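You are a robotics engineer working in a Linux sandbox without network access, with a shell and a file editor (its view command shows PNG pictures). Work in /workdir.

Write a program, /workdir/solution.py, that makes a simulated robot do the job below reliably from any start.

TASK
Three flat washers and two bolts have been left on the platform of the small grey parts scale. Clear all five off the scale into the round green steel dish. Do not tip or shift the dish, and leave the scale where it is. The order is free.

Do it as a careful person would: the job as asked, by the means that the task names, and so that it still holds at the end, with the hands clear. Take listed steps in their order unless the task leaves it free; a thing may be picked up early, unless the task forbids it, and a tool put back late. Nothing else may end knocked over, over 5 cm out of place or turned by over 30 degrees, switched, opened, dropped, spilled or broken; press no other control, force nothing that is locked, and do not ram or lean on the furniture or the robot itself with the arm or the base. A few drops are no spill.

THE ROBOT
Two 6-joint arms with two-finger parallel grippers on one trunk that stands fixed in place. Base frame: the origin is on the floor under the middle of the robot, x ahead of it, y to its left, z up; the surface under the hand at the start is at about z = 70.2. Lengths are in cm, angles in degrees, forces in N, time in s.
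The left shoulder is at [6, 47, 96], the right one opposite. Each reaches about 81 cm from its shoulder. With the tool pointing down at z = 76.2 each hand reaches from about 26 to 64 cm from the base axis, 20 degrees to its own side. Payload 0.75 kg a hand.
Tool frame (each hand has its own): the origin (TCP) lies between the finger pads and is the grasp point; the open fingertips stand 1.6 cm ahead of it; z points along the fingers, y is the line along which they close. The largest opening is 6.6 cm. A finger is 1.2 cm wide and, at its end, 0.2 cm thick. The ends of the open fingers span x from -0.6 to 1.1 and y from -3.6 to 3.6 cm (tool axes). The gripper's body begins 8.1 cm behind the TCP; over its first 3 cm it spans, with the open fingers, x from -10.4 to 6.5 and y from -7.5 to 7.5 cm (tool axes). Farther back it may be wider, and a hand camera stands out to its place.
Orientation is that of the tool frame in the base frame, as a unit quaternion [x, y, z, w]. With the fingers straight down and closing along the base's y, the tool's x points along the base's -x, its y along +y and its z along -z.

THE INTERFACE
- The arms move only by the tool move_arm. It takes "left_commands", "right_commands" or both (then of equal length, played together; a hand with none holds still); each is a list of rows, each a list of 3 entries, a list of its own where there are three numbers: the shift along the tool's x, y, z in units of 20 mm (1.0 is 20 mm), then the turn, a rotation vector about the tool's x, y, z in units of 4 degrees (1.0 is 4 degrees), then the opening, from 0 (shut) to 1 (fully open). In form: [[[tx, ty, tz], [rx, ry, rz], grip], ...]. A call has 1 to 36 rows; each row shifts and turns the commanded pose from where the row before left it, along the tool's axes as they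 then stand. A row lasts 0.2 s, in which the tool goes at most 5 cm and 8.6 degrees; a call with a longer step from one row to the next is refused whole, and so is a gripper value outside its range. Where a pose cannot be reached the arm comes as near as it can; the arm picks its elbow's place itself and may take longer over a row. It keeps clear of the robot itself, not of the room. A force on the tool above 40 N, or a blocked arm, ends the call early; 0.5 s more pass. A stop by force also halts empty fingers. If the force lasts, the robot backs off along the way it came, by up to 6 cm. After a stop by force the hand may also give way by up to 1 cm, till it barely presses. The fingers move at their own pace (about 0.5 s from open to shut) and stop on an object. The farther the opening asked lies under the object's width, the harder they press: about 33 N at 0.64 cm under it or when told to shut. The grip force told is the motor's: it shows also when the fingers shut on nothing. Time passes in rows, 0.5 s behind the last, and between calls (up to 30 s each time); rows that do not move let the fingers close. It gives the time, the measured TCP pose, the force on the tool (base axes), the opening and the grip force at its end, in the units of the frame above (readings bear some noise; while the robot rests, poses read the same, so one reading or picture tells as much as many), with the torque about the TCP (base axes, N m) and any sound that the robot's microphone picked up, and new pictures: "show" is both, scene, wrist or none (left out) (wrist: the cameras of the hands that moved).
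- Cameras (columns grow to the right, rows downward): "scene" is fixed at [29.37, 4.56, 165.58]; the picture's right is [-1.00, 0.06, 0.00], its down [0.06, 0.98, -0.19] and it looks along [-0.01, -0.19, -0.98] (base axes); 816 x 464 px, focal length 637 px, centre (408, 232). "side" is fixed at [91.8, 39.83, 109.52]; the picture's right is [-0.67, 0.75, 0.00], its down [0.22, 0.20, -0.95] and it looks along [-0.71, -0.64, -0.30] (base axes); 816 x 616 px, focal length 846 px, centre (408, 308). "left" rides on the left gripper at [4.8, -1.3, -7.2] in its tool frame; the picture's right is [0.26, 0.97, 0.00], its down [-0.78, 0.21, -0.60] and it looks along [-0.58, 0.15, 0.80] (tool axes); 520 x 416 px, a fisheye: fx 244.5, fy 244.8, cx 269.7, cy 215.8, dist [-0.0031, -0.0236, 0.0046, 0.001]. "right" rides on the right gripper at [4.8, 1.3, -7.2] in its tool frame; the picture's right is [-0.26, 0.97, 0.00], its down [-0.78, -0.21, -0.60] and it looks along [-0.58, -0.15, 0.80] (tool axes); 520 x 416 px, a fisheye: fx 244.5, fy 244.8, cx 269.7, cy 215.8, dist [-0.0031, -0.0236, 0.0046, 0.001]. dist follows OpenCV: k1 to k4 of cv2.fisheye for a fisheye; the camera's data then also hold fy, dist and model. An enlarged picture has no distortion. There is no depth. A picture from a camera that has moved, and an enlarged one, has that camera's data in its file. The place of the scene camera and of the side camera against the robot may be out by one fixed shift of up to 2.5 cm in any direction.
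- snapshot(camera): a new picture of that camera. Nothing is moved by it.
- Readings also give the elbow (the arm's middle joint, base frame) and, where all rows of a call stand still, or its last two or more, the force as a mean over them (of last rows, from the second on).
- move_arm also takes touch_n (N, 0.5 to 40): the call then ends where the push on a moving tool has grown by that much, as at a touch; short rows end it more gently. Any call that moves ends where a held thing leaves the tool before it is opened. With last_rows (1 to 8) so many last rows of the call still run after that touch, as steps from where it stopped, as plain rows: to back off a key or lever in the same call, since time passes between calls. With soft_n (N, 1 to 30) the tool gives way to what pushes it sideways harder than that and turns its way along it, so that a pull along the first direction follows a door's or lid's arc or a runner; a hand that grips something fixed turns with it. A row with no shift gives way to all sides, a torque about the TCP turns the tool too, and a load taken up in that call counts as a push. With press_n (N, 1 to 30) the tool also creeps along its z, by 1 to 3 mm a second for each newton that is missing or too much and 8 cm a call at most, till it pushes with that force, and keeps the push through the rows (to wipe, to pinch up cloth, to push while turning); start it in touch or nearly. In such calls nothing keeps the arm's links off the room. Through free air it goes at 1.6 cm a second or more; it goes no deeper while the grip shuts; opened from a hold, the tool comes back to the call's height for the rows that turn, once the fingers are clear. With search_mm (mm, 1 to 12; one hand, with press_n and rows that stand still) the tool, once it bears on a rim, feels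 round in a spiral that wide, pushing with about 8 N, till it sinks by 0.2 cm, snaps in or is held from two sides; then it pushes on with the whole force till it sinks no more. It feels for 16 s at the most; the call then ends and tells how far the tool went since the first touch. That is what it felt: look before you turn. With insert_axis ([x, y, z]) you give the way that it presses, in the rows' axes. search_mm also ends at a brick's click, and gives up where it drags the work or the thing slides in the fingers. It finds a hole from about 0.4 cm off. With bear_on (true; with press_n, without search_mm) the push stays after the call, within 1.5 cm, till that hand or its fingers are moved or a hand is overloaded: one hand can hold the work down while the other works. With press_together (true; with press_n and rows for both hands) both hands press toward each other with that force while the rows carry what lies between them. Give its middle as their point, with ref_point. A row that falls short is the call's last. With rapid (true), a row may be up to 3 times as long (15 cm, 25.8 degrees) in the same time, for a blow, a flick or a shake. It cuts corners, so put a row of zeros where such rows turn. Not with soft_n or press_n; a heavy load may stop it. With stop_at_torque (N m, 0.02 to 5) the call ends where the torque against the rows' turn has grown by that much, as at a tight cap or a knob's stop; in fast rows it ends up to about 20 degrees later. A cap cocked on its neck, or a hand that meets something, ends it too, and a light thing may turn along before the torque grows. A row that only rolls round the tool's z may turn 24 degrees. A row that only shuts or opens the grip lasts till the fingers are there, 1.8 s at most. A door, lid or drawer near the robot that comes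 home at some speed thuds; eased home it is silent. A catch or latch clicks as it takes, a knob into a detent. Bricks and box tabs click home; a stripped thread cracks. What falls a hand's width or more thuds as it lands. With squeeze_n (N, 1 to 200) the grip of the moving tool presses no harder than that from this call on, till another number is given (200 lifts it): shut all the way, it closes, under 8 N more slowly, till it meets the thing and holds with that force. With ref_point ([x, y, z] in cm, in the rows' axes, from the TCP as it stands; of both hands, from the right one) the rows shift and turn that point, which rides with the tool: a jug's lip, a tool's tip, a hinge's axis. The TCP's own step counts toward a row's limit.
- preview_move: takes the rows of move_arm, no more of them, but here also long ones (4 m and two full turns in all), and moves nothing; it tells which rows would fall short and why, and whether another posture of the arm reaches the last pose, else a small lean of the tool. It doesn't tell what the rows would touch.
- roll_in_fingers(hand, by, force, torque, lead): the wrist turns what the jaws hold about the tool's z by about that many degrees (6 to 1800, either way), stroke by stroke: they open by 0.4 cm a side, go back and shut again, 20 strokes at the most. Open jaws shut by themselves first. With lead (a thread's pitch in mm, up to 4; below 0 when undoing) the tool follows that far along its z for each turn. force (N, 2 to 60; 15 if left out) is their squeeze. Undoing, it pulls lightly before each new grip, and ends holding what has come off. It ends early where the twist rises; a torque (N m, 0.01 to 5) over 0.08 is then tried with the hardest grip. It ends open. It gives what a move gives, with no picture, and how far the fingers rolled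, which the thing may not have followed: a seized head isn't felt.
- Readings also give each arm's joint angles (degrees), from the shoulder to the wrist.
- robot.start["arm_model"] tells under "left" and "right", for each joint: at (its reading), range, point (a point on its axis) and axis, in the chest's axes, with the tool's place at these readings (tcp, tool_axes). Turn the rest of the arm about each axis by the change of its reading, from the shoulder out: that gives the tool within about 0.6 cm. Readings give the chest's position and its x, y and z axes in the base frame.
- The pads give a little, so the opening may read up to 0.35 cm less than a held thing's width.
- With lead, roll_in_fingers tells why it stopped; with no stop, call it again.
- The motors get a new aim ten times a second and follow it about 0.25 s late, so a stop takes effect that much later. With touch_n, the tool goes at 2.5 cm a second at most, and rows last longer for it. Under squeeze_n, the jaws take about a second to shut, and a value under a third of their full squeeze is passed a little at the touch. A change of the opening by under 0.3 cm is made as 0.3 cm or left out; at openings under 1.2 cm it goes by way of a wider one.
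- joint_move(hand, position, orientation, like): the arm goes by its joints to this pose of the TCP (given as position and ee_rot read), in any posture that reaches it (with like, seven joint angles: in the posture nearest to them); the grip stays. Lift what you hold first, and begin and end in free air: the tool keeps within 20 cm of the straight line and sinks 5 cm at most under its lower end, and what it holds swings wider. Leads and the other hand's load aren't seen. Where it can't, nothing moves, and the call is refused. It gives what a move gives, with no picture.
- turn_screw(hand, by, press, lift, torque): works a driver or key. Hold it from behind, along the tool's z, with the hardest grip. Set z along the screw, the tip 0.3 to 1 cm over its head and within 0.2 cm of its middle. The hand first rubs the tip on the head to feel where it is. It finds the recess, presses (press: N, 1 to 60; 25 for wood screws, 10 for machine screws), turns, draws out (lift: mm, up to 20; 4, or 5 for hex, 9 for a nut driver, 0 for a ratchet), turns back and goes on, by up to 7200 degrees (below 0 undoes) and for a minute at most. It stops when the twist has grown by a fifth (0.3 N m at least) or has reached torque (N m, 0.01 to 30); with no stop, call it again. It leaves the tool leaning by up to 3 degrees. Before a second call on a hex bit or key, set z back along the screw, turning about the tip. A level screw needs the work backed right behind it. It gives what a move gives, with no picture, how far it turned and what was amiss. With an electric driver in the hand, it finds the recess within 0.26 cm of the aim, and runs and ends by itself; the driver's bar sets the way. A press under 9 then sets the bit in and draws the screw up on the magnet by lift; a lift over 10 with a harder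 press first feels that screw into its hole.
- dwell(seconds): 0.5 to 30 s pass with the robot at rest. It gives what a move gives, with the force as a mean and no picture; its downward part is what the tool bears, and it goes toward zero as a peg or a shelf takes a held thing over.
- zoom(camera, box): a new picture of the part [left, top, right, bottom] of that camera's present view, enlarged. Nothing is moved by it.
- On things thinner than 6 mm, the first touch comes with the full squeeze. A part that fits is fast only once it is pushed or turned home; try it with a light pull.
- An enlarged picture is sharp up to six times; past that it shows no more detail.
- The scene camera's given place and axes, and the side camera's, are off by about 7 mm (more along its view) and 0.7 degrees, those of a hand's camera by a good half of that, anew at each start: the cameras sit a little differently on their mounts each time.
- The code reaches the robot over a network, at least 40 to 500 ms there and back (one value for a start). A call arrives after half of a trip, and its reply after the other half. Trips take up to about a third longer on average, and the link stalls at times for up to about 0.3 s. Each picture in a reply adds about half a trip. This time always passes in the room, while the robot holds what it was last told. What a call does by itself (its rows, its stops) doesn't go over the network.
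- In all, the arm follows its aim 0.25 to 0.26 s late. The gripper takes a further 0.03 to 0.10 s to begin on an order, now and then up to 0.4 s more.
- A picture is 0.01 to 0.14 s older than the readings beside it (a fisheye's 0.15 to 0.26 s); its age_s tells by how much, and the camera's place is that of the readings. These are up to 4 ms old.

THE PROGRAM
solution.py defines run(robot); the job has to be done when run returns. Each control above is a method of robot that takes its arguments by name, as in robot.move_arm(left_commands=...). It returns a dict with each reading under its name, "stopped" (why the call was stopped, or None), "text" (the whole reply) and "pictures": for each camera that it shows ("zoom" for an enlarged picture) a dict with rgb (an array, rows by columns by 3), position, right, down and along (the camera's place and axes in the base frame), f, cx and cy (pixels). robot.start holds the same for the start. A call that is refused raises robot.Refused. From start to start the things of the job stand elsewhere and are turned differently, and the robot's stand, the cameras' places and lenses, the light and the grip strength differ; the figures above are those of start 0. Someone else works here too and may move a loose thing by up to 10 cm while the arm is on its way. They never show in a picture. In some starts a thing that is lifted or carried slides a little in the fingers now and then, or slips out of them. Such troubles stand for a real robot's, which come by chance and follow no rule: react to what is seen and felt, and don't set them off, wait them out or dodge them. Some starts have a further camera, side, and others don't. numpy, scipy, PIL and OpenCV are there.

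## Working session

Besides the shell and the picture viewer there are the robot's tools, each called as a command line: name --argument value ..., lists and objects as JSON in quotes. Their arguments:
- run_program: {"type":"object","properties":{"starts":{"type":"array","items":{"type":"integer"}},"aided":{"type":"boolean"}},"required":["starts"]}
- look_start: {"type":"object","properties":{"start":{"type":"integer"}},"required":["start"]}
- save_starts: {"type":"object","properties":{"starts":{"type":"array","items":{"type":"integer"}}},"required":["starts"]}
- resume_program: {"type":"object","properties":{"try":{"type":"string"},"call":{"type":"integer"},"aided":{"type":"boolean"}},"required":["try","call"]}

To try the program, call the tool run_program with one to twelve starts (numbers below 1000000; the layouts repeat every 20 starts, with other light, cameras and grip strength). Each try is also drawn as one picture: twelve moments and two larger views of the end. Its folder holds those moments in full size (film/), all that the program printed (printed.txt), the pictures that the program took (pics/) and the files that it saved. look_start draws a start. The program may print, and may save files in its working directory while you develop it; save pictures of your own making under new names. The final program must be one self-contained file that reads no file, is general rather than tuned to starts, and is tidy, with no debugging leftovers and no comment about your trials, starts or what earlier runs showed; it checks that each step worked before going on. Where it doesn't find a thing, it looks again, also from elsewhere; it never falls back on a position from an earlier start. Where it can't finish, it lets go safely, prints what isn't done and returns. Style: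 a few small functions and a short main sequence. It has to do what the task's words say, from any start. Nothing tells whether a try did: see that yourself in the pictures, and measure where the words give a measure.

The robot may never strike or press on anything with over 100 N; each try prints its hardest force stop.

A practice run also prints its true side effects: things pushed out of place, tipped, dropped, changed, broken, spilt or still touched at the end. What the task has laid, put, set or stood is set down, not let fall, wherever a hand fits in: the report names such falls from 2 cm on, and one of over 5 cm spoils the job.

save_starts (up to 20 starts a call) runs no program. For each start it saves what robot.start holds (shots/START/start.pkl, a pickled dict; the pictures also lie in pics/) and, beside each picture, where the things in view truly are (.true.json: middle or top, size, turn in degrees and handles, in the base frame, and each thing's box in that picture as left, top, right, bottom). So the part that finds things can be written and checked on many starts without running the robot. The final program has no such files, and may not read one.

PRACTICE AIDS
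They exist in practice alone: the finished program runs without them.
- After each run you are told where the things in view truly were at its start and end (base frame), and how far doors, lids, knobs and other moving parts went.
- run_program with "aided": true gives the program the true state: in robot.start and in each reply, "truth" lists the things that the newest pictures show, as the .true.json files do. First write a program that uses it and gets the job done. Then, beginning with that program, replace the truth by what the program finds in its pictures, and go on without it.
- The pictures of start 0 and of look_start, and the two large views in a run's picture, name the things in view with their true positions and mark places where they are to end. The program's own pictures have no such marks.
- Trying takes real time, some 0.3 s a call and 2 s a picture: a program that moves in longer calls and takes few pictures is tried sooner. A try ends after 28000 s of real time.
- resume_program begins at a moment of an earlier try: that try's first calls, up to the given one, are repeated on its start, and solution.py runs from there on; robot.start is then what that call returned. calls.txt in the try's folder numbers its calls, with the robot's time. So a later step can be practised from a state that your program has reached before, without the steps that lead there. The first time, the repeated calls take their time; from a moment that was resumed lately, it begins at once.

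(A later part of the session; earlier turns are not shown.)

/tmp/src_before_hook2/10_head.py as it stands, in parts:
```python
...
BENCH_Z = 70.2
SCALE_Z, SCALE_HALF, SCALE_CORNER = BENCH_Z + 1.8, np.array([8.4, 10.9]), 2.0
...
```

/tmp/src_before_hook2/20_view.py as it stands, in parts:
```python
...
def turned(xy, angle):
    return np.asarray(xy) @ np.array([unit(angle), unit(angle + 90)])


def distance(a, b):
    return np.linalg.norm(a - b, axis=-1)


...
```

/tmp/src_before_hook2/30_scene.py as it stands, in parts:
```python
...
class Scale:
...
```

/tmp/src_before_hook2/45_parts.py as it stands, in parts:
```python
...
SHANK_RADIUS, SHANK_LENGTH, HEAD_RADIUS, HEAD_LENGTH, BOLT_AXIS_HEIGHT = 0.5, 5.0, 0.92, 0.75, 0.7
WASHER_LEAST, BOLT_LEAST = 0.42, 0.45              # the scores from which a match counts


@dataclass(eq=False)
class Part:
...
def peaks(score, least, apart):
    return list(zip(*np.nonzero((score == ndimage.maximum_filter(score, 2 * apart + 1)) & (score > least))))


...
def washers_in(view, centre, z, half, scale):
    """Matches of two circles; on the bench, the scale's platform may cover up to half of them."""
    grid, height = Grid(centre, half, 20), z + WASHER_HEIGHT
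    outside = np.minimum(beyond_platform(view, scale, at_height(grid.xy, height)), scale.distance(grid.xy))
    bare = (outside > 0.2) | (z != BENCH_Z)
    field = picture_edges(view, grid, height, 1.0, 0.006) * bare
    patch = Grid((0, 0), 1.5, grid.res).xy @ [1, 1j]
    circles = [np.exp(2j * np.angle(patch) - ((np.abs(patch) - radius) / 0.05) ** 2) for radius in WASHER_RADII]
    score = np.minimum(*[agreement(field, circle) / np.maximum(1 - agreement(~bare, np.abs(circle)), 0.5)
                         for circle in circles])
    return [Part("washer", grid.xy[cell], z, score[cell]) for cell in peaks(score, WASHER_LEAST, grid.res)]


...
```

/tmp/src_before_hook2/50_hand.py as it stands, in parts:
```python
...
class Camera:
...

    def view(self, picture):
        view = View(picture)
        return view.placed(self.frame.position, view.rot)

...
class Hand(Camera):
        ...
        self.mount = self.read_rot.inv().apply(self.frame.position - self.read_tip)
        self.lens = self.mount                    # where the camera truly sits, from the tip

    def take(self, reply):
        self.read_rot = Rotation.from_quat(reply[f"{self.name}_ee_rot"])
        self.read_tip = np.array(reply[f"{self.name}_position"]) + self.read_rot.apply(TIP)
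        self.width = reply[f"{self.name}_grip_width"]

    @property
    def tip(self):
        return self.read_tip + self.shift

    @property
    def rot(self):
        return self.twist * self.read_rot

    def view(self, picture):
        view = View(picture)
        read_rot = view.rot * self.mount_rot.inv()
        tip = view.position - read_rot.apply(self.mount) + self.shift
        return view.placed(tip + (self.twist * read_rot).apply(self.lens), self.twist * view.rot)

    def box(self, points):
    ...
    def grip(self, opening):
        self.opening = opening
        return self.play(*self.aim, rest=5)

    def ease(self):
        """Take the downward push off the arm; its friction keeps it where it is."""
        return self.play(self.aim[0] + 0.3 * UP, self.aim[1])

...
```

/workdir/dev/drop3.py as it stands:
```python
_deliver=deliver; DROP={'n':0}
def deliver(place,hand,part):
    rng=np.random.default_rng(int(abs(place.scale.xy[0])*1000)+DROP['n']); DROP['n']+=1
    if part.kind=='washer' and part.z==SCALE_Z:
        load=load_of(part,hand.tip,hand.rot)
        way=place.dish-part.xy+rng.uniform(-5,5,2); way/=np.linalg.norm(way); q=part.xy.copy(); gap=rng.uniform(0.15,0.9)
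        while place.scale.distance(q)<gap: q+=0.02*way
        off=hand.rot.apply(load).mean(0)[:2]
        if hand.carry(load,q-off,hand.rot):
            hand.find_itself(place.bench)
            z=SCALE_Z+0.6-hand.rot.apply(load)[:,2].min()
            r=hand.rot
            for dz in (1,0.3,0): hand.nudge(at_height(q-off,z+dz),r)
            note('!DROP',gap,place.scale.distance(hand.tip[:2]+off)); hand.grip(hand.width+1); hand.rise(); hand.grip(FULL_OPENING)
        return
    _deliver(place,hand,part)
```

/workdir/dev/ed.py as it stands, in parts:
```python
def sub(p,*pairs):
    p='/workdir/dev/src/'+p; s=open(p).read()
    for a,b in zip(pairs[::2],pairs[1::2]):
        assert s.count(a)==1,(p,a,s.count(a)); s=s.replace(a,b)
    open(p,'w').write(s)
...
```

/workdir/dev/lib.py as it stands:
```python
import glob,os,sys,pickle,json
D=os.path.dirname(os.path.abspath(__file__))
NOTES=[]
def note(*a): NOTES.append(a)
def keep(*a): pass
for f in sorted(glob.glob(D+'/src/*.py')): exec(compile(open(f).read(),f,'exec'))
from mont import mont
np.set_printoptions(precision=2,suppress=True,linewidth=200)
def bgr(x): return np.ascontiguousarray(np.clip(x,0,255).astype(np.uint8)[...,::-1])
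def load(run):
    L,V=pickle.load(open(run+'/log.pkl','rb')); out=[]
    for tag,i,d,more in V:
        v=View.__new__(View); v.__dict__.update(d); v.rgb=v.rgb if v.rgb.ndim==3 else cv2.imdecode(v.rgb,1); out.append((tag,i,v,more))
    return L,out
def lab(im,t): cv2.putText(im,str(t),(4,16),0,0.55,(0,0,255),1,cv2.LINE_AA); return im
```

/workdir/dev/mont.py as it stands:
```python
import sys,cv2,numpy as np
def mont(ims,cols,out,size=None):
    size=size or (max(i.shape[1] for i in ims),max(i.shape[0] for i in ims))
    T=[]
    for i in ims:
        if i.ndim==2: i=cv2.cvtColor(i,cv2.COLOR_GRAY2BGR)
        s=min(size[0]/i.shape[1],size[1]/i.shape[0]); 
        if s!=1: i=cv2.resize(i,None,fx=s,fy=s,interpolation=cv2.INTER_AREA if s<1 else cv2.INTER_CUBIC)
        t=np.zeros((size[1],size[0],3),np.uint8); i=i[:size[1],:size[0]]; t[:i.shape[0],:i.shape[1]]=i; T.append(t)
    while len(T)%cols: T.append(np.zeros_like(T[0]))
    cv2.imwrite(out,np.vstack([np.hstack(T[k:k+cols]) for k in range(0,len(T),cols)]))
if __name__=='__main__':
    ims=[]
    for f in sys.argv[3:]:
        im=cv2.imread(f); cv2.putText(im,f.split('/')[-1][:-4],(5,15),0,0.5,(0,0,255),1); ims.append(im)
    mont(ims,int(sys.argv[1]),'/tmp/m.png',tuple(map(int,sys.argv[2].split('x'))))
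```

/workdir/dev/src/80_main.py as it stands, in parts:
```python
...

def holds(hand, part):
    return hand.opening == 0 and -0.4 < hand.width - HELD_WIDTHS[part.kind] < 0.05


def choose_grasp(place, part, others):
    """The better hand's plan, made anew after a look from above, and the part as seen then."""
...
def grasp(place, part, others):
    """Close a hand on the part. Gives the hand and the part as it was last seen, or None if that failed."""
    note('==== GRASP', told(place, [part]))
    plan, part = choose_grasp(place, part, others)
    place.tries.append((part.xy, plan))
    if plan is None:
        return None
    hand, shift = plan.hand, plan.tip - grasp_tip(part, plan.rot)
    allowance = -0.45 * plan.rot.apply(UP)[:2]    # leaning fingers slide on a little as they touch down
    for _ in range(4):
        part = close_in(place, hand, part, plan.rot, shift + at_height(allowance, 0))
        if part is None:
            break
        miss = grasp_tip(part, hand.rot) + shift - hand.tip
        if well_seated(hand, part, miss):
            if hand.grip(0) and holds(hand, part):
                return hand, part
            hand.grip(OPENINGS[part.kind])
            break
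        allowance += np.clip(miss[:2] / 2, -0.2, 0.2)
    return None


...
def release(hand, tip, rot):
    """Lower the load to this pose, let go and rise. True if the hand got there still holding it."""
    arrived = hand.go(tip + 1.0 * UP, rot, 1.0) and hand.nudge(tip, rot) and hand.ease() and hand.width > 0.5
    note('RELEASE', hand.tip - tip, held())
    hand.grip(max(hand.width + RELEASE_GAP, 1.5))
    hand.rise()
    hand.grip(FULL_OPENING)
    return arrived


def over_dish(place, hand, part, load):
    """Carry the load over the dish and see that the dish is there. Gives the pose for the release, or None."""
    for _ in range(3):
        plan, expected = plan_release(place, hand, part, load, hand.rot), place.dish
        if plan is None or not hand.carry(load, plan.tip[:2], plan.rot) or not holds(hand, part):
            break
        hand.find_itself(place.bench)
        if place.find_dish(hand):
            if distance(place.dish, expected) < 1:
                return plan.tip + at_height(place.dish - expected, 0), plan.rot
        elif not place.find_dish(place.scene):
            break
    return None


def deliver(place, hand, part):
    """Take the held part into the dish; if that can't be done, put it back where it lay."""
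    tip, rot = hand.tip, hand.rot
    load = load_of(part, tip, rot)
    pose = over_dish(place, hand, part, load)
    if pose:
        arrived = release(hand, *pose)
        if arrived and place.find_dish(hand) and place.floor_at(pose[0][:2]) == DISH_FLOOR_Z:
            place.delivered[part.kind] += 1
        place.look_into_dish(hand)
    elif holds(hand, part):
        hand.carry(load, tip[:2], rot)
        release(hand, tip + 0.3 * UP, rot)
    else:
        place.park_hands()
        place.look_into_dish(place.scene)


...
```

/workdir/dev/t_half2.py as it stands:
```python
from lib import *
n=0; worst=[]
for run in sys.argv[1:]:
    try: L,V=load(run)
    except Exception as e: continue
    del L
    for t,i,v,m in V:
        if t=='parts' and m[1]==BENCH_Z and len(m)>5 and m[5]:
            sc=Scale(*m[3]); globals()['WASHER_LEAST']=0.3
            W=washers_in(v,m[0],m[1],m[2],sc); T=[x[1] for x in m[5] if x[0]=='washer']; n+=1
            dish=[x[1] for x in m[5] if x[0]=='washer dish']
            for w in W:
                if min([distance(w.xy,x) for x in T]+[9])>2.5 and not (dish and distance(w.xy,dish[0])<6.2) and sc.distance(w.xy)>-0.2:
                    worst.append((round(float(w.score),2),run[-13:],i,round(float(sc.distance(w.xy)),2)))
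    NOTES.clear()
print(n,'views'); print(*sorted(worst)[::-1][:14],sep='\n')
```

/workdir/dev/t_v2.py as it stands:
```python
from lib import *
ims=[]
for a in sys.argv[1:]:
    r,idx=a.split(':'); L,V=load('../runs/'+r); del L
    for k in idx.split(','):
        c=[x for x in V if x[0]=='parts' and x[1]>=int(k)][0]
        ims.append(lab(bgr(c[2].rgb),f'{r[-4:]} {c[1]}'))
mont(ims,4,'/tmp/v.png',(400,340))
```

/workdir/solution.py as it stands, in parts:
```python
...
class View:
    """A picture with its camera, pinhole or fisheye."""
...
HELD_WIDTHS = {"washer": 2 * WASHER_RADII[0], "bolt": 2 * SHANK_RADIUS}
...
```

```bash
cd /workdir/dev; cat > t_half3.py <<'EOF'
from lib import *
WASHER_LEAST=0.15
for run,first in (('033_start5116',390),('033_start5101',600)):
    L,V=load('../runs/'+run); del L
    for t,i,v,m in V:
        if t=='parts' and m[1]==BENCH_Z and i>first:
            sc=Scale(*m[3]); W=washers_in(v,m[0],m[1],m[2],sc); T=[x[1] for x in m[5] if x[0]=='washer']
            dish=[x[1] for x in m[5] if x[0]=='washer dish']
            T=[t for t in T if not dish or distance(t,dish[0])>6]
            W=[w for w in W if not dish or distance(w.xy,dish[0])>6]
            tr=[w for w in W if min([distance(w.xy,x) for x in T]+[9])<1.8]; fa=[w for w in W if w not in tr]
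            print(run[-4:],i,v.position.round(),'true',[(w.xy-T[0],round(float(w.score),2),round(float(sc.distance(w.xy)),2)) for w in tr],'false',max([round(float(w.score),2) for w in fa],default=None))
EOF
python3 t_half3.py; sed -n '/^\[588\]/,/^\[600\]/p' ../runs/033_start5101/notes.txt | grep -v 'locate\|preview' | cut -c1-170
```

```text
5116 391 [ 18.   2. 163.] true [] false None
5116 392 [ 18.   2. 163.] true [] false None
5116 393 [ 18.   2. 163.] true [] false None
5116 394 [ 18.   2. 163.] true [] false None
5116 397 [ 28. -12.  99.] true [] false None
5116 400 [ 20. -14.  98.] true [] false None
5116 403 [47. -8. 99.] true [] false None
5116 407 [ 41.  18. 100.] true [] false None
5116 410 [29. 18. 99.] true [] false None
5116 414 [ 25. -11.  99.] true [] false None
5116 417 [ 29. -19.  98.] true [] false None
5116 420 [ 41. -18.  99.] true [] false None
5101 622 [ 59. -16. 166.] true [] false None
5101 623 [ 59. -16. 166.] true [] false None
5101 624 [ 59. -16. 166.] true [] false None
5101 625 [ 59. -16. 166.] true [] false None
5101 626 [ 59. -16. 166.] true [] false None
5101 627 [ 59. -16. 166.] true [] false None
5101 628 [ 59. -16. 166.] true [] false None
5101 629 [ 59. -16. 166.] true [] false None
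5101 632 [ 29. -10.  99.] true [] false None
5101 636 [19. 19. 99.] true [] false None
5101 640 [ 51. -15.  99.] true [] false None
5101 644 [ 47.  12. 100.] true [] false None
5101 647 [35. 12. 98.] true [] false None
5101 651 [ 28. -17.  99.] true [] false None
5101 654 [ 33. -25.  98.] true [] false None
5101 657 [ 45. -24.  99.] true [] false None
[588] plan right [26.16  8.3  72.67] [26.  8.  0.] 54.67 near 19.11
[589] play r tip [36.68 -8.53 72.84] lag [-0.29 -0.45 -1.39] w 2.17 Fz -9.50
[590] play r tip [36.72 -8.52 75.08] lag [-0.25 -0.43 -1.3 ] w 2.17 Fz -8.90
[591] play r tip [35.02 -6.19 76.18] lag [ 0.06 -0.48 -0.1 ] w 2.17 Fz -0.50
[591]    low point 76.10 
[592] play r tip [33.36 -3.25 75.43] lag [ 0.16 -0.34  0.37] w 2.17 Fz 4.30
[592]    low point 75.37 
[593] play r tip [31.47 -0.38 74.96] lag [ 0.03 -0.27  0.37] w 2.17 Fz 3.70
[593]    low point 74.88 
[594] play r tip [29.81  2.41 74.99] lag [ 0.13 -0.29  0.38] w 2.17 Fz 5.50
[594]    low point 74.91 
[595] play r tip [28.14  5.35 74.99] lag [ 0.22 -0.15  0.38] w 0.22 Fz 3.80
[595]    low point 74.90 
[596] play r tip [26.52  8.14 74.9 ] lag [ 0.37 -0.16  0.3 ] w 0.22 Fz 3.10
[596]    low point 74.81 
[597] play r tip [26.47  7.42 80.26] lag [-0.05 -0.72 -2.54] w 0.22 Fz -8.00
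[598] play r tip [23.86  0.09 92.72] lag [ 0.21  0.16 -1.28] w 0.22 Fz -0.30
[599] play r tip [ 30.56 -46.88  98.8 ] lag [-0.45  0.12 -0.2 ] w 6.60 Fz -7.10
[600] seen by scene b[25.2  9.1]40 s0.61 | b[27.   7.6]40 s0.67
```

```bash
cd /workdir/dev; grep -h "held thing left" ../runs/0[12][0-9]*/notes.txt ../runs/03*/notes.txt | awk '{print $NF}' | sort | uniq -c; echo; grep -h " play " ../runs/0[12][0-9]*/notes.txt ../runs/03*/notes.txt | awk '{for(i=1;i<=NF;i++) if($i=="w" && $(i+1)<2.1) printf "%.1f\n",$(i+1)}' | sort | uniq -c | tr '\n' ';'; echo; grep -c " w 0.[0-5]" ../runs/0[123][0-9]*/notes.txt | grep -v ':0' | head -40 | tr '\n' ' '; sed -i 's/^WASHER_LEAST=0.15/import lib; lib.WASHER_LEAST=0.15/' t_half3.py; python3 t_half3.py
```

```text
     26 0.00

    223 0.0;      4 0.2;      1 0.4;     10 0.7;   2043 0.8;    285 0.9;     15 1.1;      8 1.2;      1 1.3;      4 1.5;    259 1.6;     35 1.7;     14 1.8;      9 1.9;
../runs/011_start12/notes.txt:6 ../runs/011_start13/notes.txt:7 ../runs/011_start15/notes.txt:5 ../runs/011_start16/notes.txt:6 ../runs/011_start17/notes.txt:6 ../runs/011_start18/notes.txt:8 ../runs/012_start40/notes.txt:1 ../runs/012_start41/notes.txt:2 ../runs/012_start44/notes.txt:2 ../runs/013_start35/notes.txt:1 ../runs/013_start49/notes.txt:2 ../runs/013_start52/notes.txt:2 ../runs/013_start53/notes.txt:2 ../runs/013_start54/notes.txt:2 ../runs/013_start57/notes.txt:2 ../runs/013_start58/notes.txt:3 ../runs/014_start13/notes.txt:8 ../runs/014_start14/notes.txt:3 ../runs/014_start28/notes.txt:6 ../runs/014_start29/notes.txt:6 ../runs/014_start37/notes.txt:8 ../runs/014_start39/notes.txt:6 ../runs/015_start14/notes.txt:8 ../runs/015_start21/notes.txt:1 ../runs/015_start34/notes.txt:2 ../runs/015_start37/notes.txt:3 ../runs/016_start60/notes.txt:9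 ../runs/016_start61/notes.txt:8 ../runs/016_start62/notes.txt:9 ../runs/016_start63/notes.txt:12 ../runs/016_start64/notes.txt:9 ../runs/016_start65/notes.txt:11 ../runs/016_start66/notes.txt:9 ../runs/016_start67/notes.txt:9 ../runs/016_start75/notes.txt:9 ../runs/016_start76/notes.txt:9 ../runs/017_start66/notes.txt:9 ../runs/023_start394/notes.txt:4 ../runs/030_start5027/notes.txt:2 ../runs/030_start5072/notes.txt:2 5116 391 [ 18.   2. 163.] true [(array([-0.09,  0.04]), 0.3, 0.89)] false 0.24
5116 392 [ 18.   2. 163.] true [(array([-0.09,  0.04]), 0.26, 0.89)] false 0.22
5116 393 [ 18.   2. 163.] true [] false 0.22
5116 394 [ 18.   2. 163.] true [] false 0.24
5116 397 [ 28. -12.  99.] true [(array([0.28, 0.13]), 0.36, 0.52)] false 0.19
5116 400 [ 20. -14.  98.] true [(array([0.49, 0.17]), 0.37, 0.31)] false 0.23
5116 403 [47. -8. 99.] true [] false 0.25
5116 407 [ 41.  18. 100.] true [] false 0.22
5116 410 [29. 18. 99.] true [(array([ 0.36, -0.21]), 0.27, 0.44)] false 0.26
5116 414 [ 25. -11.  99.] true [(array([0.31, 0.09]), 0.41, 0.49)] false 0.24
5116 417 [ 29. -19.  98.] true [] false 0.23
5116 420 [ 41. -18.  99.] true [] false 0.23
5101 622 [ 59. -16. 166.] true [] false 0.25
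5101 623 [ 59. -16. 166.] true [(array([-0.44, -0.78]), 0.21, 15.37)] false 0.22
5101 624 [ 59. -16. 166.] true [] false 0.25
5101 625 [ 59. -16. 166.] true [] false 0.24
5101 626 [ 59. -16. 166.] true [] false 0.23
5101 627 [ 59. -16. 166.] true [] false 0.17
5101 628 [ 59. -16. 166.] true [] false 0.21
5101 629 [ 59. -16. 166.] true [] false 0.29
5101 632 [ 29. -10.  99.] true [] false 0.18
5101 636 [19. 19. 99.] true [(array([-0.09, -1.58]), 0.17, 14.76)] false 0.22
5101 640 [ 51. -15.  99.] true [] false 0.31
5101 644 [ 47.  12. 100.] true [] false 0.2
5101 647 [35. 12. 98.] true [] false 0.23
5101 651 [ 28. -17.  99.] true [] false 0.19
5101 654 [ 33. -25.  98.] true [] false 0.23
5101 657 [ 45. -24.  99.] true [] false 0.25
```

```bash
cd /workdir/dev; sed -i "s/globals()\['WASHER_LEAST'\]=0.3/lib.WASHER_LEAST=0.27/; s/^from lib import \*/from lib import *\nimport lib/" t_half2.py; sed -i 's/\[:14\],sep=.*/[:12],sep="\\n"); print("near edge",*[w for w in sorted(worst)[::-1] if w[3]<1.2][:8],sep="\\n")/' t_half2.py; timeout 570 python3 t_half2.py ../runs/033_* ../runs/030_* ../runs/016_* ../runs/015_*
```

```text
449 views
(0.31, '033_start5101', 640, 6.27)
(0.3, 's/016_start67', 568, 11.47)
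(0.3, '030_start5072', 282, 7.01)
(0.29, 's/016_start67', 634, 11.47)
(0.29, 's/016_start67', 502, 11.47)
(0.29, 's/016_start63', 473, 2.42)
(0.29, 's/016_start63', 404, 2.43)
(0.29, '033_start5106', 311, 11.19)
(0.29, '033_start5101', 629, 6.35)
(0.28, 's/016_start67', 582, 11.47)
(0.28, 's/016_start66', 339, 11.21)
(0.28, 's/016_start63', 405, 2.42)
near edge
```

```bash
cd /workdir/dev; cat > t_half4.py <<'EOF'
from lib import *
import lib
lib.WASHER_LEAST=0.3
n=0; worst=[]
for run in sys.argv[1:]:
    try: L,V=load(run)
    except Exception as e: continue
    del L
    for t,i,v,m in V:
        if t=='parts' and m[1]==SCALE_Z and len(m)>5 and m[5] and m[2]>8:
            sc=Scale(*m[3])
            W=washers_in(v,m[0],m[1],m[2],sc); T=[x[1] for x in m[5] if x[0]=='washer']; n+=1
            for w in W:
                if min([distance(w.xy,x) for x in T]+[9])>2 and sc.distance(w.xy)<-0.2:
                    worst.append((round(float(w.score),2),run[-13:],i,turned(w.xy-sc.xy,-sc.yaw).round(1)))
    NOTES.clear()
print(n,'views'); print(*sorted(worst,key=lambda x:-x[0])[:14],sep='\n')
EOF
timeout 570 python3 t_half4.py ../runs/033_* ../runs/030_* ../runs/015_* ../runs/013_*
```

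```text
507 views
(0.35, '033_start5107', 286, array([ 0.3, -8.6]))
(0.34, '033_start5107', 219, array([ 0.4, -8.6]))
(0.34, '033_start5107', 222, array([ 0.4, -8.6]))
(0.34, '033_start5107', 283, array([ 0.4, -8.6]))
(0.34, '033_start5107', 466, array([ 0.3, -8.6]))
(0.34, '030_start1008', 136, array([ 5.1, -9. ]))
(0.34, '030_start1008', 194, array([ 5.1, -9. ]))
(0.34, '030_start1008', 255, array([ 5.1, -9. ]))
(0.34, '030_start1008', 336, array([ 5.5, -9.5]))
(0.34, 's/015_start14', 309, array([ 5.2, -8.8]))
(0.34, 's/015_start34', 119, array([ 0.9, -8.6]))
(0.34, 's/013_start54', 69, array([ 1.1, -8.5]))
(0.34, 's/013_start56', 69, array([ 1. , -8.7]))
(0.33, '033_start5101', 52, array([ 1.1, -8.6]))
```

```bash
cd /workdir/dev && python3 - <<'EOF'
from ed import *
sub('45_parts.py','''    return [Part("washer", grid.xy[cell], z, score[cell]) for cell in peaks(score, WASHER_LEAST, grid.res)]''',
'''    least = STRAY_LEAST if z == BENCH_Z else WASHER_LEAST
    return [Part("washer", grid.xy[cell], z, score[cell]) for cell in peaks(score, least, grid.res)]''',
'''WASHER_LEAST, BOLT_LEAST = 0.42, 0.45              # the scores from which a match counts
''','''WASHER_LEAST, BOLT_LEAST = 0.42, 0.45             # the scores from which a match counts
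STRAY_LEAST = 0.35                                # for a washer on the bench, which may be propped up
''')
sub('50_hand.py','''    def view(self, picture):
        view = View(picture)
        read_rot''','''    @property
    def loaded(self):
        return self.opening == 0 and self.width > 0.1

    def view(self, picture):
        view = View(picture)
        read_rot''')
sub('80_main.py','''def holds(hand, part):
    return hand.opening == 0 and -0.4 < hand.width - HELD_WIDTHS[part.kind] < 0.05


''','',
'''hand.grip(0) and holds(hand, part):''','''hand.grip(0) and -0.4 < hand.width - HELD_WIDTHS[part.kind] < 0.05:''',
'''hand.ease() and hand.width > 0.5''','''hand.ease() and hand.loaded''',
'''plan.rot) or not holds(hand, part):''','''plan.rot) or not hand.loaded:''',
'''    elif holds(hand, part):''','''    elif hand.loaded:''')
EOF
grep -n "holds" src/*; python3 build.py dev && cat drop3.py >> ../solution.py
```

```text
src/20_view.py:95:        """The part of the picture that holds these points."""
1146 lines
```

run_program --starts '[5101,5116,5112,5115]' --aided true

```text
start 5101: the program ran to its end; ended at 919 s after 590 calls; force stops 0; side effects: none; picture: runs/034_start5101/film.png
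truly, at the start (base frame, cm): bolt middle [47.1, -2.0, 72.9], turned 51.0 degrees; washer dish middle [25.5, 8.3, 72.0], turned -72.0 degrees; bolt middle [53.3, -7.0, 72.9], turned 51.0 degrees; washer middle [41.9, -6.8, 72.1], turned -39.0 degrees; washer middle [45.8, -10.0, 72.1], turned -39.0 degrees; washer middle [49.7, -13.1, 72.1], turned -39.0 degrees; parts scale middle [50.5, -7.3, 71.1], turned 51.0 degrees; fuel bottle cap middle [60.0, -40.0, 88.6], turned -90.0 degrees; spark plugs carton middle [56.5, 17.5, 72.9], turned -99.0 degrees; fuel bottle middle [60.0, -40.0, 79.7], turned -90.0 degrees; parts scale tare button middle [60.7, -8.4, 72.1], slid to -0.0 (shut 0.0, open 0.2); right tool box latch middle [56.8, 33.8, 76.4], turned to 0.0 degrees (shut 0.0, open 60.0)
truly, at the end (base frame, cm): bolt middle [27.5, 8.1, 71.5], turned 41.0 degrees; washer dish middle [25.5, 8.3, 72.0], turned -72.0 degrees; bolt middle [24.6, 10.5, 71.5], turned 64.0 degrees; washer middle [25.9, 9.9, 71.4], turned 48.0 degrees; washer middle [27.2, 10.0, 71.2], turned 96.0 degrees; washer middle [26.3, 9.8, 70.7], turned -98.0 degrees; parts scale middle [50.5, -7.3, 71.1], turned 51.0 degrees; crimper anvil middle [51.8, 59.4, 81.9], slid to -0.0 (shut 0.0, open 1.1); fuel bottle cap middle [60.0, -40.0, 88.6], turned -90.0 degrees; rubber mallet middle [39.4, 55.3, 73.2], turned -126.0 degrees; crimper jaws middle [48.3, 58.9, 72.8], turned to -0.0 degrees (shut 0.0, open 6.0); left tool box latch middle [56.0, 61.8, 76.4], turned to 0.0 degrees (shut 0.0, open 60.0); fuel bottle middle [60.0, -40.0, 79.7], turned -90.0 degrees; right tool box latch middle [56.8, 33.8, 76.4], turned to 0.0 degrees (shut 0.0, open 60.0); corner bead crimper middle [49.5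, 73.4, 74.6], turned -82.0 degrees; funnel middle [62.0, -54.0, 75.2], turned -90.0 degrees
truly, parts that move: parts scale tare button slides from 0 (shut) to 2 (open) mm: -0 at the start, -0 to -0 on the way, -0 at the end; right tool box latch turns from 0 (shut) to 60 (open) degrees: 0 at the start, 0 to 0 on the way, 0 at the end; crimper anvil slides from 0 (shut) to 11 (open) mm: -0 at the start, -0 to -0 on the way, -0 at the end; crimper jaws turns from 0 (shut) to 6 (open) degrees: -0 at the start, -0 to -0 on the way, -0 at the end; left tool box latch turns from 0 (shut) to 60 (open) degrees: 0 at the start, 0 to 0 on the way, 0 at the end; tool box lid turns from 0 (shut) to 100 (open) degrees: -0 at the start, -0 to -0 on the way, -0 at the end

start 5116: the program ran to its end; ended at 738 s after 513 calls; force stops 0; side effects: none; picture: runs/034_start5116/film.png
truly, at the start (base frame, cm): bolt middle [46.0, 4.0, 72.9], turned 0.0 degrees; washer dish middle [25.5, -4.6, 72.0], turned -10.0 degrees; bolt middle [46.0, -4.0, 72.9], turned 0.0 degrees; washer middle [39.0, 5.0, 72.1], turned -90.0 degrees; washer middle [39.0, 0.0, 72.1], turned -90.0 degrees; washer middle [39.0, -5.0, 72.1], turned -90.0 degrees; parts scale middle [44.0, -2.0, 71.1], turned 0.0 degrees; parts scale tare button middle [49.5, -10.6, 72.1], slid to -0.0 (shut 0.0, open 0.2); fuel bottle cap middle [60.0, -35.0, 88.6], turned -90.0 degrees; spark plugs carton middle [56.5, 22.5, 72.9], turned -99.0 degrees; fuel bottle middle [60.0, -35.0, 79.7], turned -90.0 degrees; right tool box latch middle [56.8, 38.8, 76.4], turned to 0.0 degrees (shut 0.0, open 60.0)
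truly, at the end (base frame, cm): bolt middle [25.9, -6.0, 71.5], turned -7.0 degrees; washer dish middle [25.5, -4.6, 72.0], turned -10.0 degrees; bolt middle [27.0, -4.1, 71.4], turned 3.0 degrees; washer middle [34.5, 3.1, 71.4], turned -90.0 degrees; washer middle [27.5, -5.4, 71.8], turned -114.0 degrees; washer middle [27.4, -4.6, 72.1], turned -63.0 degrees; parts scale middle [44.0, -2.0, 71.1], turned 0.0 degrees; fuel bottle cap middle [60.0, -35.0, 88.6], turned -90.0 degrees; rubber mallet middle [39.4, 60.3, 73.2], turned -126.0 degrees; right tool box latch middle [56.8, 38.8, 76.4], turned to 0.0 degrees (shut 0.0, open 60.0); fuel bottle middle [60.0, -35.0, 79.7], turned -90.0 degrees; hose clips carton middle [56.5, -65.5, 73.7], turned -76.0 degrees; funnel middle [62.0, -49.0, 75.2], turned -90.0 degrees; tool box lid middle [69.3, 53.0, 79.9], turned to -0.0 degrees (shut 0.0, open 100.0); spark plugs carton middle [56.5, 22.5, 72.9], turned -99.0 degrees
truly, parts that move: parts scale tare button slides from 0 (shut) to 2 (open) mm: -0 at the start, -0 to -0 on the way, -0 at the end; right tool box latch turns from 0 (shut) to 60 (open) degrees: 0 at the start, 0 to 0 on the way, 0 at the end; crimper jaws turns from 0 (shut) to 6 (open) degrees: -0 at the start, -0 to -0 on the way, -0 at the end; tool box lid turns from 0 (shut) to 100 (open) degrees: -0 at the start, -0 to -0 on the way, -0 at the end; crimper anvil slides from 0 (shut) to 11 (open) mm: -0 at the start, -0 to -0 on the way, -0 at the end; left tool box latch turns from 0 (shut) to 60 (open) degrees: 0 at the start, 0 to 0 on the way, 0 at the end
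Not done: 1 of the 3 washers not seen in the dish.

start 5112: the program ran to its end; ended at 673 s after 510 calls; force stops 0; side effects: none; picture: runs/034_start5112/film.png
truly, at the start (base frame, cm): bolt middle [52.0, 3.2, 72.9], turned 26.0 degrees; washer dish middle [30.0, -2.5, 72.0], turned -107.0 degrees; bolt middle [55.6, -4.0, 72.9], turned 26.0 degrees; washer middle [45.3, 0.9, 72.1], turned -64.0 degrees; washer middle [47.5, -3.5, 72.1], turned -64.0 degrees; washer middle [49.8, -8.0, 72.1], turned -64.0 degrees; parts scale middle [52.9, -3.1, 71.1], turned 27.0 degrees; fuel bottle cap middle [65.0, -30.0, 88.6], turned -90.0 degrees; fuel bottle middle [65.0, -30.0, 79.7], turned -90.0 degrees; spark plugs carton middle [61.5, 27.5, 72.9], turned -99.0 degrees; parts scale tare button middle [61.7, -8.3, 72.1], slid to -0.0 (shut 0.0, open 0.2); right tool box latch middle [61.8, 43.8, 76.4], turned to 0.0 degrees (shut 0.0, open 60.0); funnel middle [67.0, -44.0, 75.2], turned -90.0 degrees
truly, at the end (base frame, cm): bolt middle [31.2, -2.7, 71.5], turned 10.0 degrees; washer dish middle [30.0, -2.5, 72.0], turned -108.0 degrees; bolt middle [29.7, -0.8, 71.5], turned 17.0 degrees; washer middle [30.1, -5.2, 70.7], turned -174.0 degrees; washer middle [30.9, -1.3, 71.9], turned -86.0 degrees; washer middle [32.6, -4.3, 70.7], turned -169.0 degrees; parts scale middle [52.9, -3.1, 71.1], turned 26.0 degrees; fuel bottle cap middle [65.0, -30.0, 88.6], turned -90.0 degrees; right tool box latch middle [61.8, 43.8, 76.4], turned to 0.0 degrees (shut 0.0, open 60.0); hose clips carton middle [61.5, -60.5, 73.7], turned -76.0 degrees; fuel bottle middle [65.0, -30.0, 79.7], turned -90.0 degrees; funnel middle [67.0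, -44.0, 75.2], turned -90.0 degrees
truly, parts that move: parts scale tare button slides from 0 (shut) to 2 (open) mm: -0 at the start, -0 to -0 on the way, -0 at the end; right tool box latch turns from 0 (shut) to 60 (open) degrees: 0 at the start, 0 to 0 on the way, 0 at the end; crimper anvil slides from 0 (shut) to 11 (open) mm: -0 at the start, -0 to -0 on the way, -0 at the end; crimper jaws turns from 0 (shut) to 6 (open) degrees: -0 at the start, -0 to -0 on the way, -0 at the end; left tool box latch turns from 0 (shut) to 60 (open) degrees: 0 at the start, 0 to 0 on the way, 0 at the end

start 5115: the program ran to its end; ended at 1320 s after 838 calls; force stops 0; side effects: none; picture: runs/034_start5115/film.png
truly, at the start (base frame, cm): bolt middle [46.0, 9.0, 72.9], turned 0.0 degrees; washer dish middle [25.8, 15.8, 72.0], turned 113.0 degrees; bolt middle [46.0, 1.0, 72.9], turned 0.0 degrees; washer middle [39.0, 10.0, 72.1], turned -90.0 degrees; washer middle [39.0, 5.0, 72.1], turned -90.0 degrees; washer middle [39.0, 0.0, 72.1], turned -90.0 degrees; parts scale middle [44.0, 3.0, 71.1], turned 0.0 degrees; right tool box latch middle [56.8, 43.8, 76.4], turned to 0.0 degrees (shut 0.0, open 60.0); spark plugs carton middle [56.5, 27.5, 72.9], turned -99.0 degrees; parts scale tare button middle [49.5, -5.6, 72.1], slid to -0.0 (shut 0.0, open 0.2); crimper anvil middle [51.8, 69.4, 81.9], slid to -0.0 (shut 0.0, open 1.1); tool box lid middle [69.3, 58.1, 79.9], turned to -0.0 degrees (shut 0.0, open 100.0); fuel bottle cap middle [60.0, -30.0, 88.6], turned -90.0 degrees; crimper jaws middle [48.3, 68.9, 72.8], turned to -0.0 degrees (shut 0.0, open 6.0); red tool box middle [69.3, 58.1, 74.0], turned -88.0 degrees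; fuel bottle middle [60.0, -30.0, 79.7], turned -90.0 degrees
truly, at the end (base frame, cm): bolt middle [26.9, 15.4, 71.5], turned 6.0 degrees; washer dish middle [25.8, 15.8, 72.0], turned 112.0 degrees; bolt middle [26.7, 17.4, 71.5], turned -5.0 degrees; washer middle [27.6, 16.8, 71.5], turned 70.0 degrees; washer middle [26.0, 19.4, 70.7], turned 7.0 degrees; washer middle [27.2, 14.4, 71.3], turned -58.0 degrees; parts scale middle [44.2, 2.9, 71.1], turned 0.0 degrees; fuel bottle cap middle [60.0, -30.0, 88.6], turned -90.0 degrees; hose clips carton middle [56.5, -60.5, 73.7], turned -76.0 degrees; fuel bottle middle [60.0, -30.0, 79.7], turned -90.0 degrees; funnel middle [62.0, -44.0, 75.2], turned -90.0 degrees; spark plugs carton middle [56.5, 27.5, 72.9], turned -99.0 degrees; tool box lid middle [69.3, 58.1, 79.9], turned to -0.0 degrees (shut 0.0, open 100.0)
truly, parts that move: right tool box latch turns from 0 (shut) to 60 (open) degrees: 0 at the start, 0 to 0 on the way, 0 at the end; parts scale tare button slides from 0 (shut) to 2 (open) mm: -0 at the start, -0 to -0 on the way, -0 at the end; crimper anvil slides from 0 (shut) to 11 (open) mm: -0 at the start, -0 to -0 on the way, -0 at the end; tool box lid turns from 0 (shut) to 100 (open) degrees: -0 at the start, -0 to -0 on the way, -0 at the end; crimper jaws turns from 0 (shut) to 6 (open) degrees: -0 at the start, -0 to -0 on the way, -0 at the end; left tool box latch turns from 0 (shut) to 60 (open) degrees: 0 at the start, 0 to 0 on the way, 0 at the end
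```

```bash
cd /workdir/dev; for s in 5116 5115; do echo "#### $s"; grep '====\|!DROP\|STOPPED\|HOOKED\|PULLED\|RELEASE\|SEAT' ../runs/034_start$s/notes.txt | cut -c1-120 | sed -n '8,70p'; done; python3 t_v2.py 034_start5116:480,489,492,503
```

```text
#### 5116
[120] SEAT [-0.14 -0.01 -0.02] 0.50
[128] !DROP 0.29 0.30
[137] ==== GRASP b[47.25 -2.87]4 s0.97
[159] SEAT [-0.06  0.02  0.02] 0.50
[175] RELEASE [0.09 0.17 0.14] 
[186] ==== GRASP b[44.95  3.15]0 s0.95
[208] SEAT [-0.11  0.14  0.01] 0.50
[224] RELEASE [-0.06  0.13 -0.16] 
[253] ==== GRASP w[34.33 -1.8 ] s0.91
[277] SEAT [ 0.25  0.03 -0.01] 0.50
[304] ==== GRASP w[34.48 -4.6 ] s0.81
[324] SEAT [ 0.21  0.02 -0.01] 0.50
[351] ==== GRASP w[34.18 -0.45] s0.90
[375] SEAT [-0.09 -0.1  -0.02] 0.50
[388] RELEASE [-0.04  0.33 -0.27] 
[417] ==== GRASP w[34.58 -3.6 ] s0.69
[437] SEAT [0.16 0.11 0.  ] 0.50
[450] RELEASE [ 0.06  0.01 -0.06] 
#### 5115
[125] ==== GRASP w[37.55 -2.27] s0.86
[151] SEAT [-0.13  0.07  0.01] 0.50
[160] !DROP 0.22 0.04
[169] ==== GRASP b[46.08  9.47]0 s0.75
[192] SEAT [ 0.12  0.16 -0.01] 0.50
[208] RELEASE [ 0.13 -0.17  0.08] 
[219] ==== GRASP b[45.81  1.03]0 s0.75
[242] SEAT [-0.1   0.16  0.01] 0.25
[260] RELEASE [ 0.08  0.03 -0.1 ] 
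[290] ==== GRASP w[34.21  4.38] s0.89
[330] ==== HOOK w[34.21  4.38] s0.89 [-1.5  0. ] 0.93
[343] HOOKED [ 0.09 -0.08 -0.01]
[344] PULLED [-0.35 -0.08 -0.06]
[369] ==== GRASP w[33.27 10.78] s0.86
[412] ==== GRASP w[33.92  2.04] s0.86
[452] ==== HOOK w[33.92  2.04] s0.86 [-1.5  0. ] 1.42
[489] ==== GRASP w[33.28 10.79] s0.86
[509] SEAT [0.08 0.17 0.  ] 0.50
[522] RELEASE [ 0.45 -1.    1.54] 
[551] ==== GRASP w[33.53  2.54] s0.86
[598] ==== GRASP w[32.93  5.69] s0.86
[645] ==== GRASP w[32.93  5.69] s0.86
[669] SEAT [ 0.05  0.17 -0.07] 0.11
[693] RELEASE [ 0.53 -0.73  1.56] 
[722] ==== GRASP w[33.43  2.59] s0.84
[746] SEAT [ 0.13  0.62 -0.12] 0.17
[780] ==== GRASP w[33.63  2.69] s0.86
[805] SEAT [ 0.04 -0.04 -0.  ] 0.50
[823] RELEASE [ 0.04 -0.05 -0.34] 
```

View /tmp/v.png

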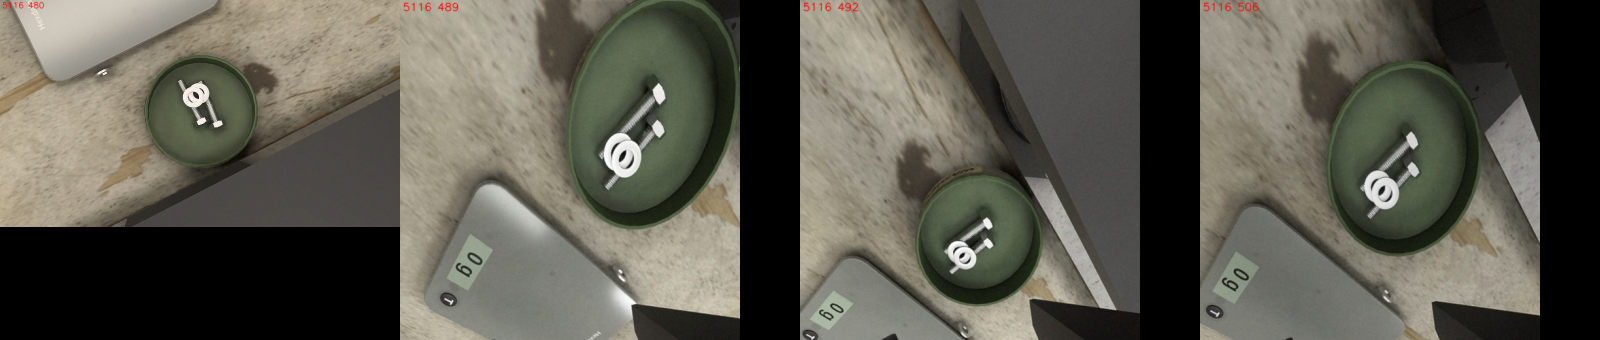

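```bash
cd /workdir/dev; f=../runs/034_start5115/notes.txt; (sed -n '/^\[290\] ====/,/^\[345\]/p' $f; sed -n '/^\[551\] ====/,/^\[576\]/p' $f) | grep -v 'locate\|preview\|spot_\|lens\|fingertips' | cut -c1-125; sed -n '/^\[516\]/,/^\[524\]/p' $f | grep -v 'locate\|preview\|spot_\|lens\|fingertips' | cut -c1-125
```

```text
[290] ==== GRASP w[34.21  4.38] s0.89
[292] plan left [33.91  4.36 70.27] [3. 8. 0.] 125.44 near 26.77
[294] plan right [33.91  4.37 70.23] [1. 4. 0.] 109.96 near 27.67
[296] plan left [27.   16.   72.64] [-28.   8.   8.] 53.79 near 19.31
[298] plan right [24.7  16.87 73.83] [-2.  0. 24.] 107.73 near 18.99
[299] play l tip [31.02  9.54 91.98] lag [ 0.03  0.29 -0.02] w 5.02 Fz -0.40
[300] found itself left [-0.35  0.04 -0.05] [-0.22  0.15 -0.22]
[301] seen by left w[33.26 10.88] s0.89 | w[34.11  4.48] s0.83
[303] plan left [33.81  4.46 70.23] [3. 4. 0.] 109.60 near 27.37
[304] play l tip [33.78  4.44 78.43] lag [-0.01 -0.01  0.2 ] w 3.61 Fz 1.40
[305] found itself left [-0.35  0.23 -0.05] [-0.05  0.51 -0.3 ]
[306] seen by left w[34.21  4.38] s0.71
[307] play l tip [33.86  4.55 74.05] lag [-0.02  0.19  0.31] w 3.61 Fz 4.70
[308] seen by left w[34.16  4.38] s0.70
[309] play l tip [34.48  3.59 72.34] lag [ 0.63 -0.58  1.41] w 3.61 Fz 11.20
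[310] seen by left w[34.21  4.28] s0.70
[311] play l tip [34.71  3.38 72.07] lag [ 1.46 -1.46  3.25] w 3.61 Fz 25.50
[312] play l tip [34.72  3.32 72.02] lag [ 1.46 -1.52  3.6 ] w 3.61 Fz 29.20
[314] plan left [37.05  3.94 71.76] [-107.  -18.   24.] 30.00 near 25.79
[330] ==== HOOK w[34.21  4.38] s0.89 [-1.5  0. ] 0.93
[331] play l tip [35.07  2.95 84.28] lag [ 0.35 -0.36  1.48] w 3.61 Fz -9.70
[332] play l tip [31.15  9.27 95.95] lag [ 0.49 -0.37  1.95] w 3.61 Fz 0.70
[333] play l tip [31.27  8.9  94.14] lag [ 0.28 -0.35  2.14] w 5.02 Fz 0.50
[334] found itself left [-0.36  0.04 -0.03] [-0.24  0.06 -0.23]
[335] seen by left w[33.26 10.83] s0.90 | w[33.96  2.13] s0.72 | w[34.21  4.43] s0.79
[336] play l tip [38.    3.17 82.9 ] lag [ 0.95 -0.82  4.14] w 6.61 Fz 2.40
[337] found itself left [-0.49  0.   -0.21] [-0.22  0.74 -0.22]
[338] play l tip [37.45  3.43 75.16] lag [ 1.35 -1.38  4.03] w 6.61 Fz 5.00
[339] play l tip [37.29  3.62 74.32] lag [ 1.59 -1.75  4.29] w 6.61 Fz 4.90
[340] play l tip [37.05  3.76 72.8 ] lag [ 1.58 -1.99  4.32] w 6.61 Fz 5.30
[341] play l tip [37.11  4.05 71.83] lag [ 1.64 -1.93  4.39] w 6.57 Fz 7.60
[342] play l tip [37.16  3.95 71.75] lag [ 1.69 -2.03  4.71] w 6.54 Fz 13.80
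[342] touch [ 0.11 -0.04 -0.01] [-0.14 -0.47 -0.29]
[343] play l tip [37.15  3.92 71.75] lag [ 1.68 -2.07  4.4 ] w 6.54 Fz 6.30
[343] HOOKED [ 0.09 -0.08 -0.01]
[344] play l tip [36.71  3.91 71.71] lag [ 2.83 -2.15  4.74] w 6.38 Fz 5.20
[344] PULLED [-0.35 -0.08 -0.06]
[345] play l tip [37.08  3.62 84.46] lag [ 0.37 -0.3   1.66] w 6.61 Fz -9.10
[551] ==== GRASP w[33.53  2.54] s0.86
[553] plan left [33.75  2.46 70.34] [-18.  16.   0.] 92.00 near 25.33
[555] plan right [33.53  2.54 70.2 ] [11.  0.  0.] 77.00 near 27.75
[557] plan left [26.76 15.1  72.6 ] [-43.   0.   0.] 47.67 near 20.10
[559] plan right [24.7  16.87 73.83] [-2.  0. 24.] 107.68 near 19.00
[560] play l tip [30.7   7.64 95.39] lag [0.25 0.14 3.39] w 5.02 Fz -2.70
[561] found itself left [-0.34  0.03 -0.03] [-0.21  0.1  -0.21]
[562] seen by left w[33.18  5.34] s0.90 | w[33.53  2.54] s0.82
[564] plan left [33.75  2.46 70.34] [-18.  16.   0.] 92.00 near 25.37
[565] play l tip [34.6   1.85 82.11] lag [ 0.97 -0.65  3.77] w 3.61 Fz 4.10
[566] found itself left [-0.33  0.26 -0.07] [ 0.17  0.33 -0.15]
[567] seen by left w[33.13  5.34] s0.91 | w[33.48  2.59] s0.83
[568] play l tip [34.79  1.71 77.65] lag [ 1.2  -0.84  3.81] w 3.61 Fz 4.70
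[569] seen by left w[33.08  5.34] s0.89 | w[33.43  2.54] s0.83
[570] play l tip [34.03  1.94 71.3 ] lag [ 1.7  -1.4   3.78] w 3.61 Fz 6.30
[571] seen by left w[33.08  5.14] s0.45 | w[33.43  2.54] s0.71
[572] play l tip [33.88  2.07 70.58] lag [ 2.05 -1.83  4.03] w 3.61 Fz 4.70
[573] play l tip [33.86  2.13 70.28] lag [ 2.03 -1.78  4.13] w 3.61 Fz 8.90
[574] play l tip [34.47  1.94 84.31] lag [ 0.61 -0.19  1.51] w 3.61 Fz -9.20
[575] play l tip [30.46  8.37 95.94] lag [ 0.27 -0.33  1.94] w 3.61 Fz 0.70
[576] play l tip [30.46 46.74 99.55] lag [-0.55 -0.26  0.57] w 6.61 Fz -9.00
[516] play l tip [29.98 14.11 74.96] lag [ 1.18 -0.94  1.72] w 2.32 Fz -7.90
[516]    low point 74.78 
[517] play l tip [27.95 15.97 74.94] lag [ 1.2  -0.93  1.61] w 2.32 Fz -8.70
[517]    low point 74.74 
[518] found itself left [-0.28  0.19 -0.03] [ 0.1   0.21 -0.01]
[520] play l tip [28.   16.01 75.18] lag [ 1.05 -0.89  1.47] w 2.32 Fz -10.50
[521] play l tip [27.47 15.83 74.25] lag [ 1.56 -1.96  3.02] w 2.32 Fz 6.20
[522] play l tip [27.41 15.9  74.24] lag [ 1.5  -1.89  2.71] w 2.32 Fz 1.50
[522] RELEASE [ 0.45 -1.    1.54] 
[523] play l tip [27.26 16.1  74.17] lag [ 1.34 -1.69  2.64] w 3.12 Fz 0.60
[524] play l tip [27.75 15.6  84.2 ] lag [ 0.49 -0.5   1.4 ] w 3.12 Fz -11.90
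```

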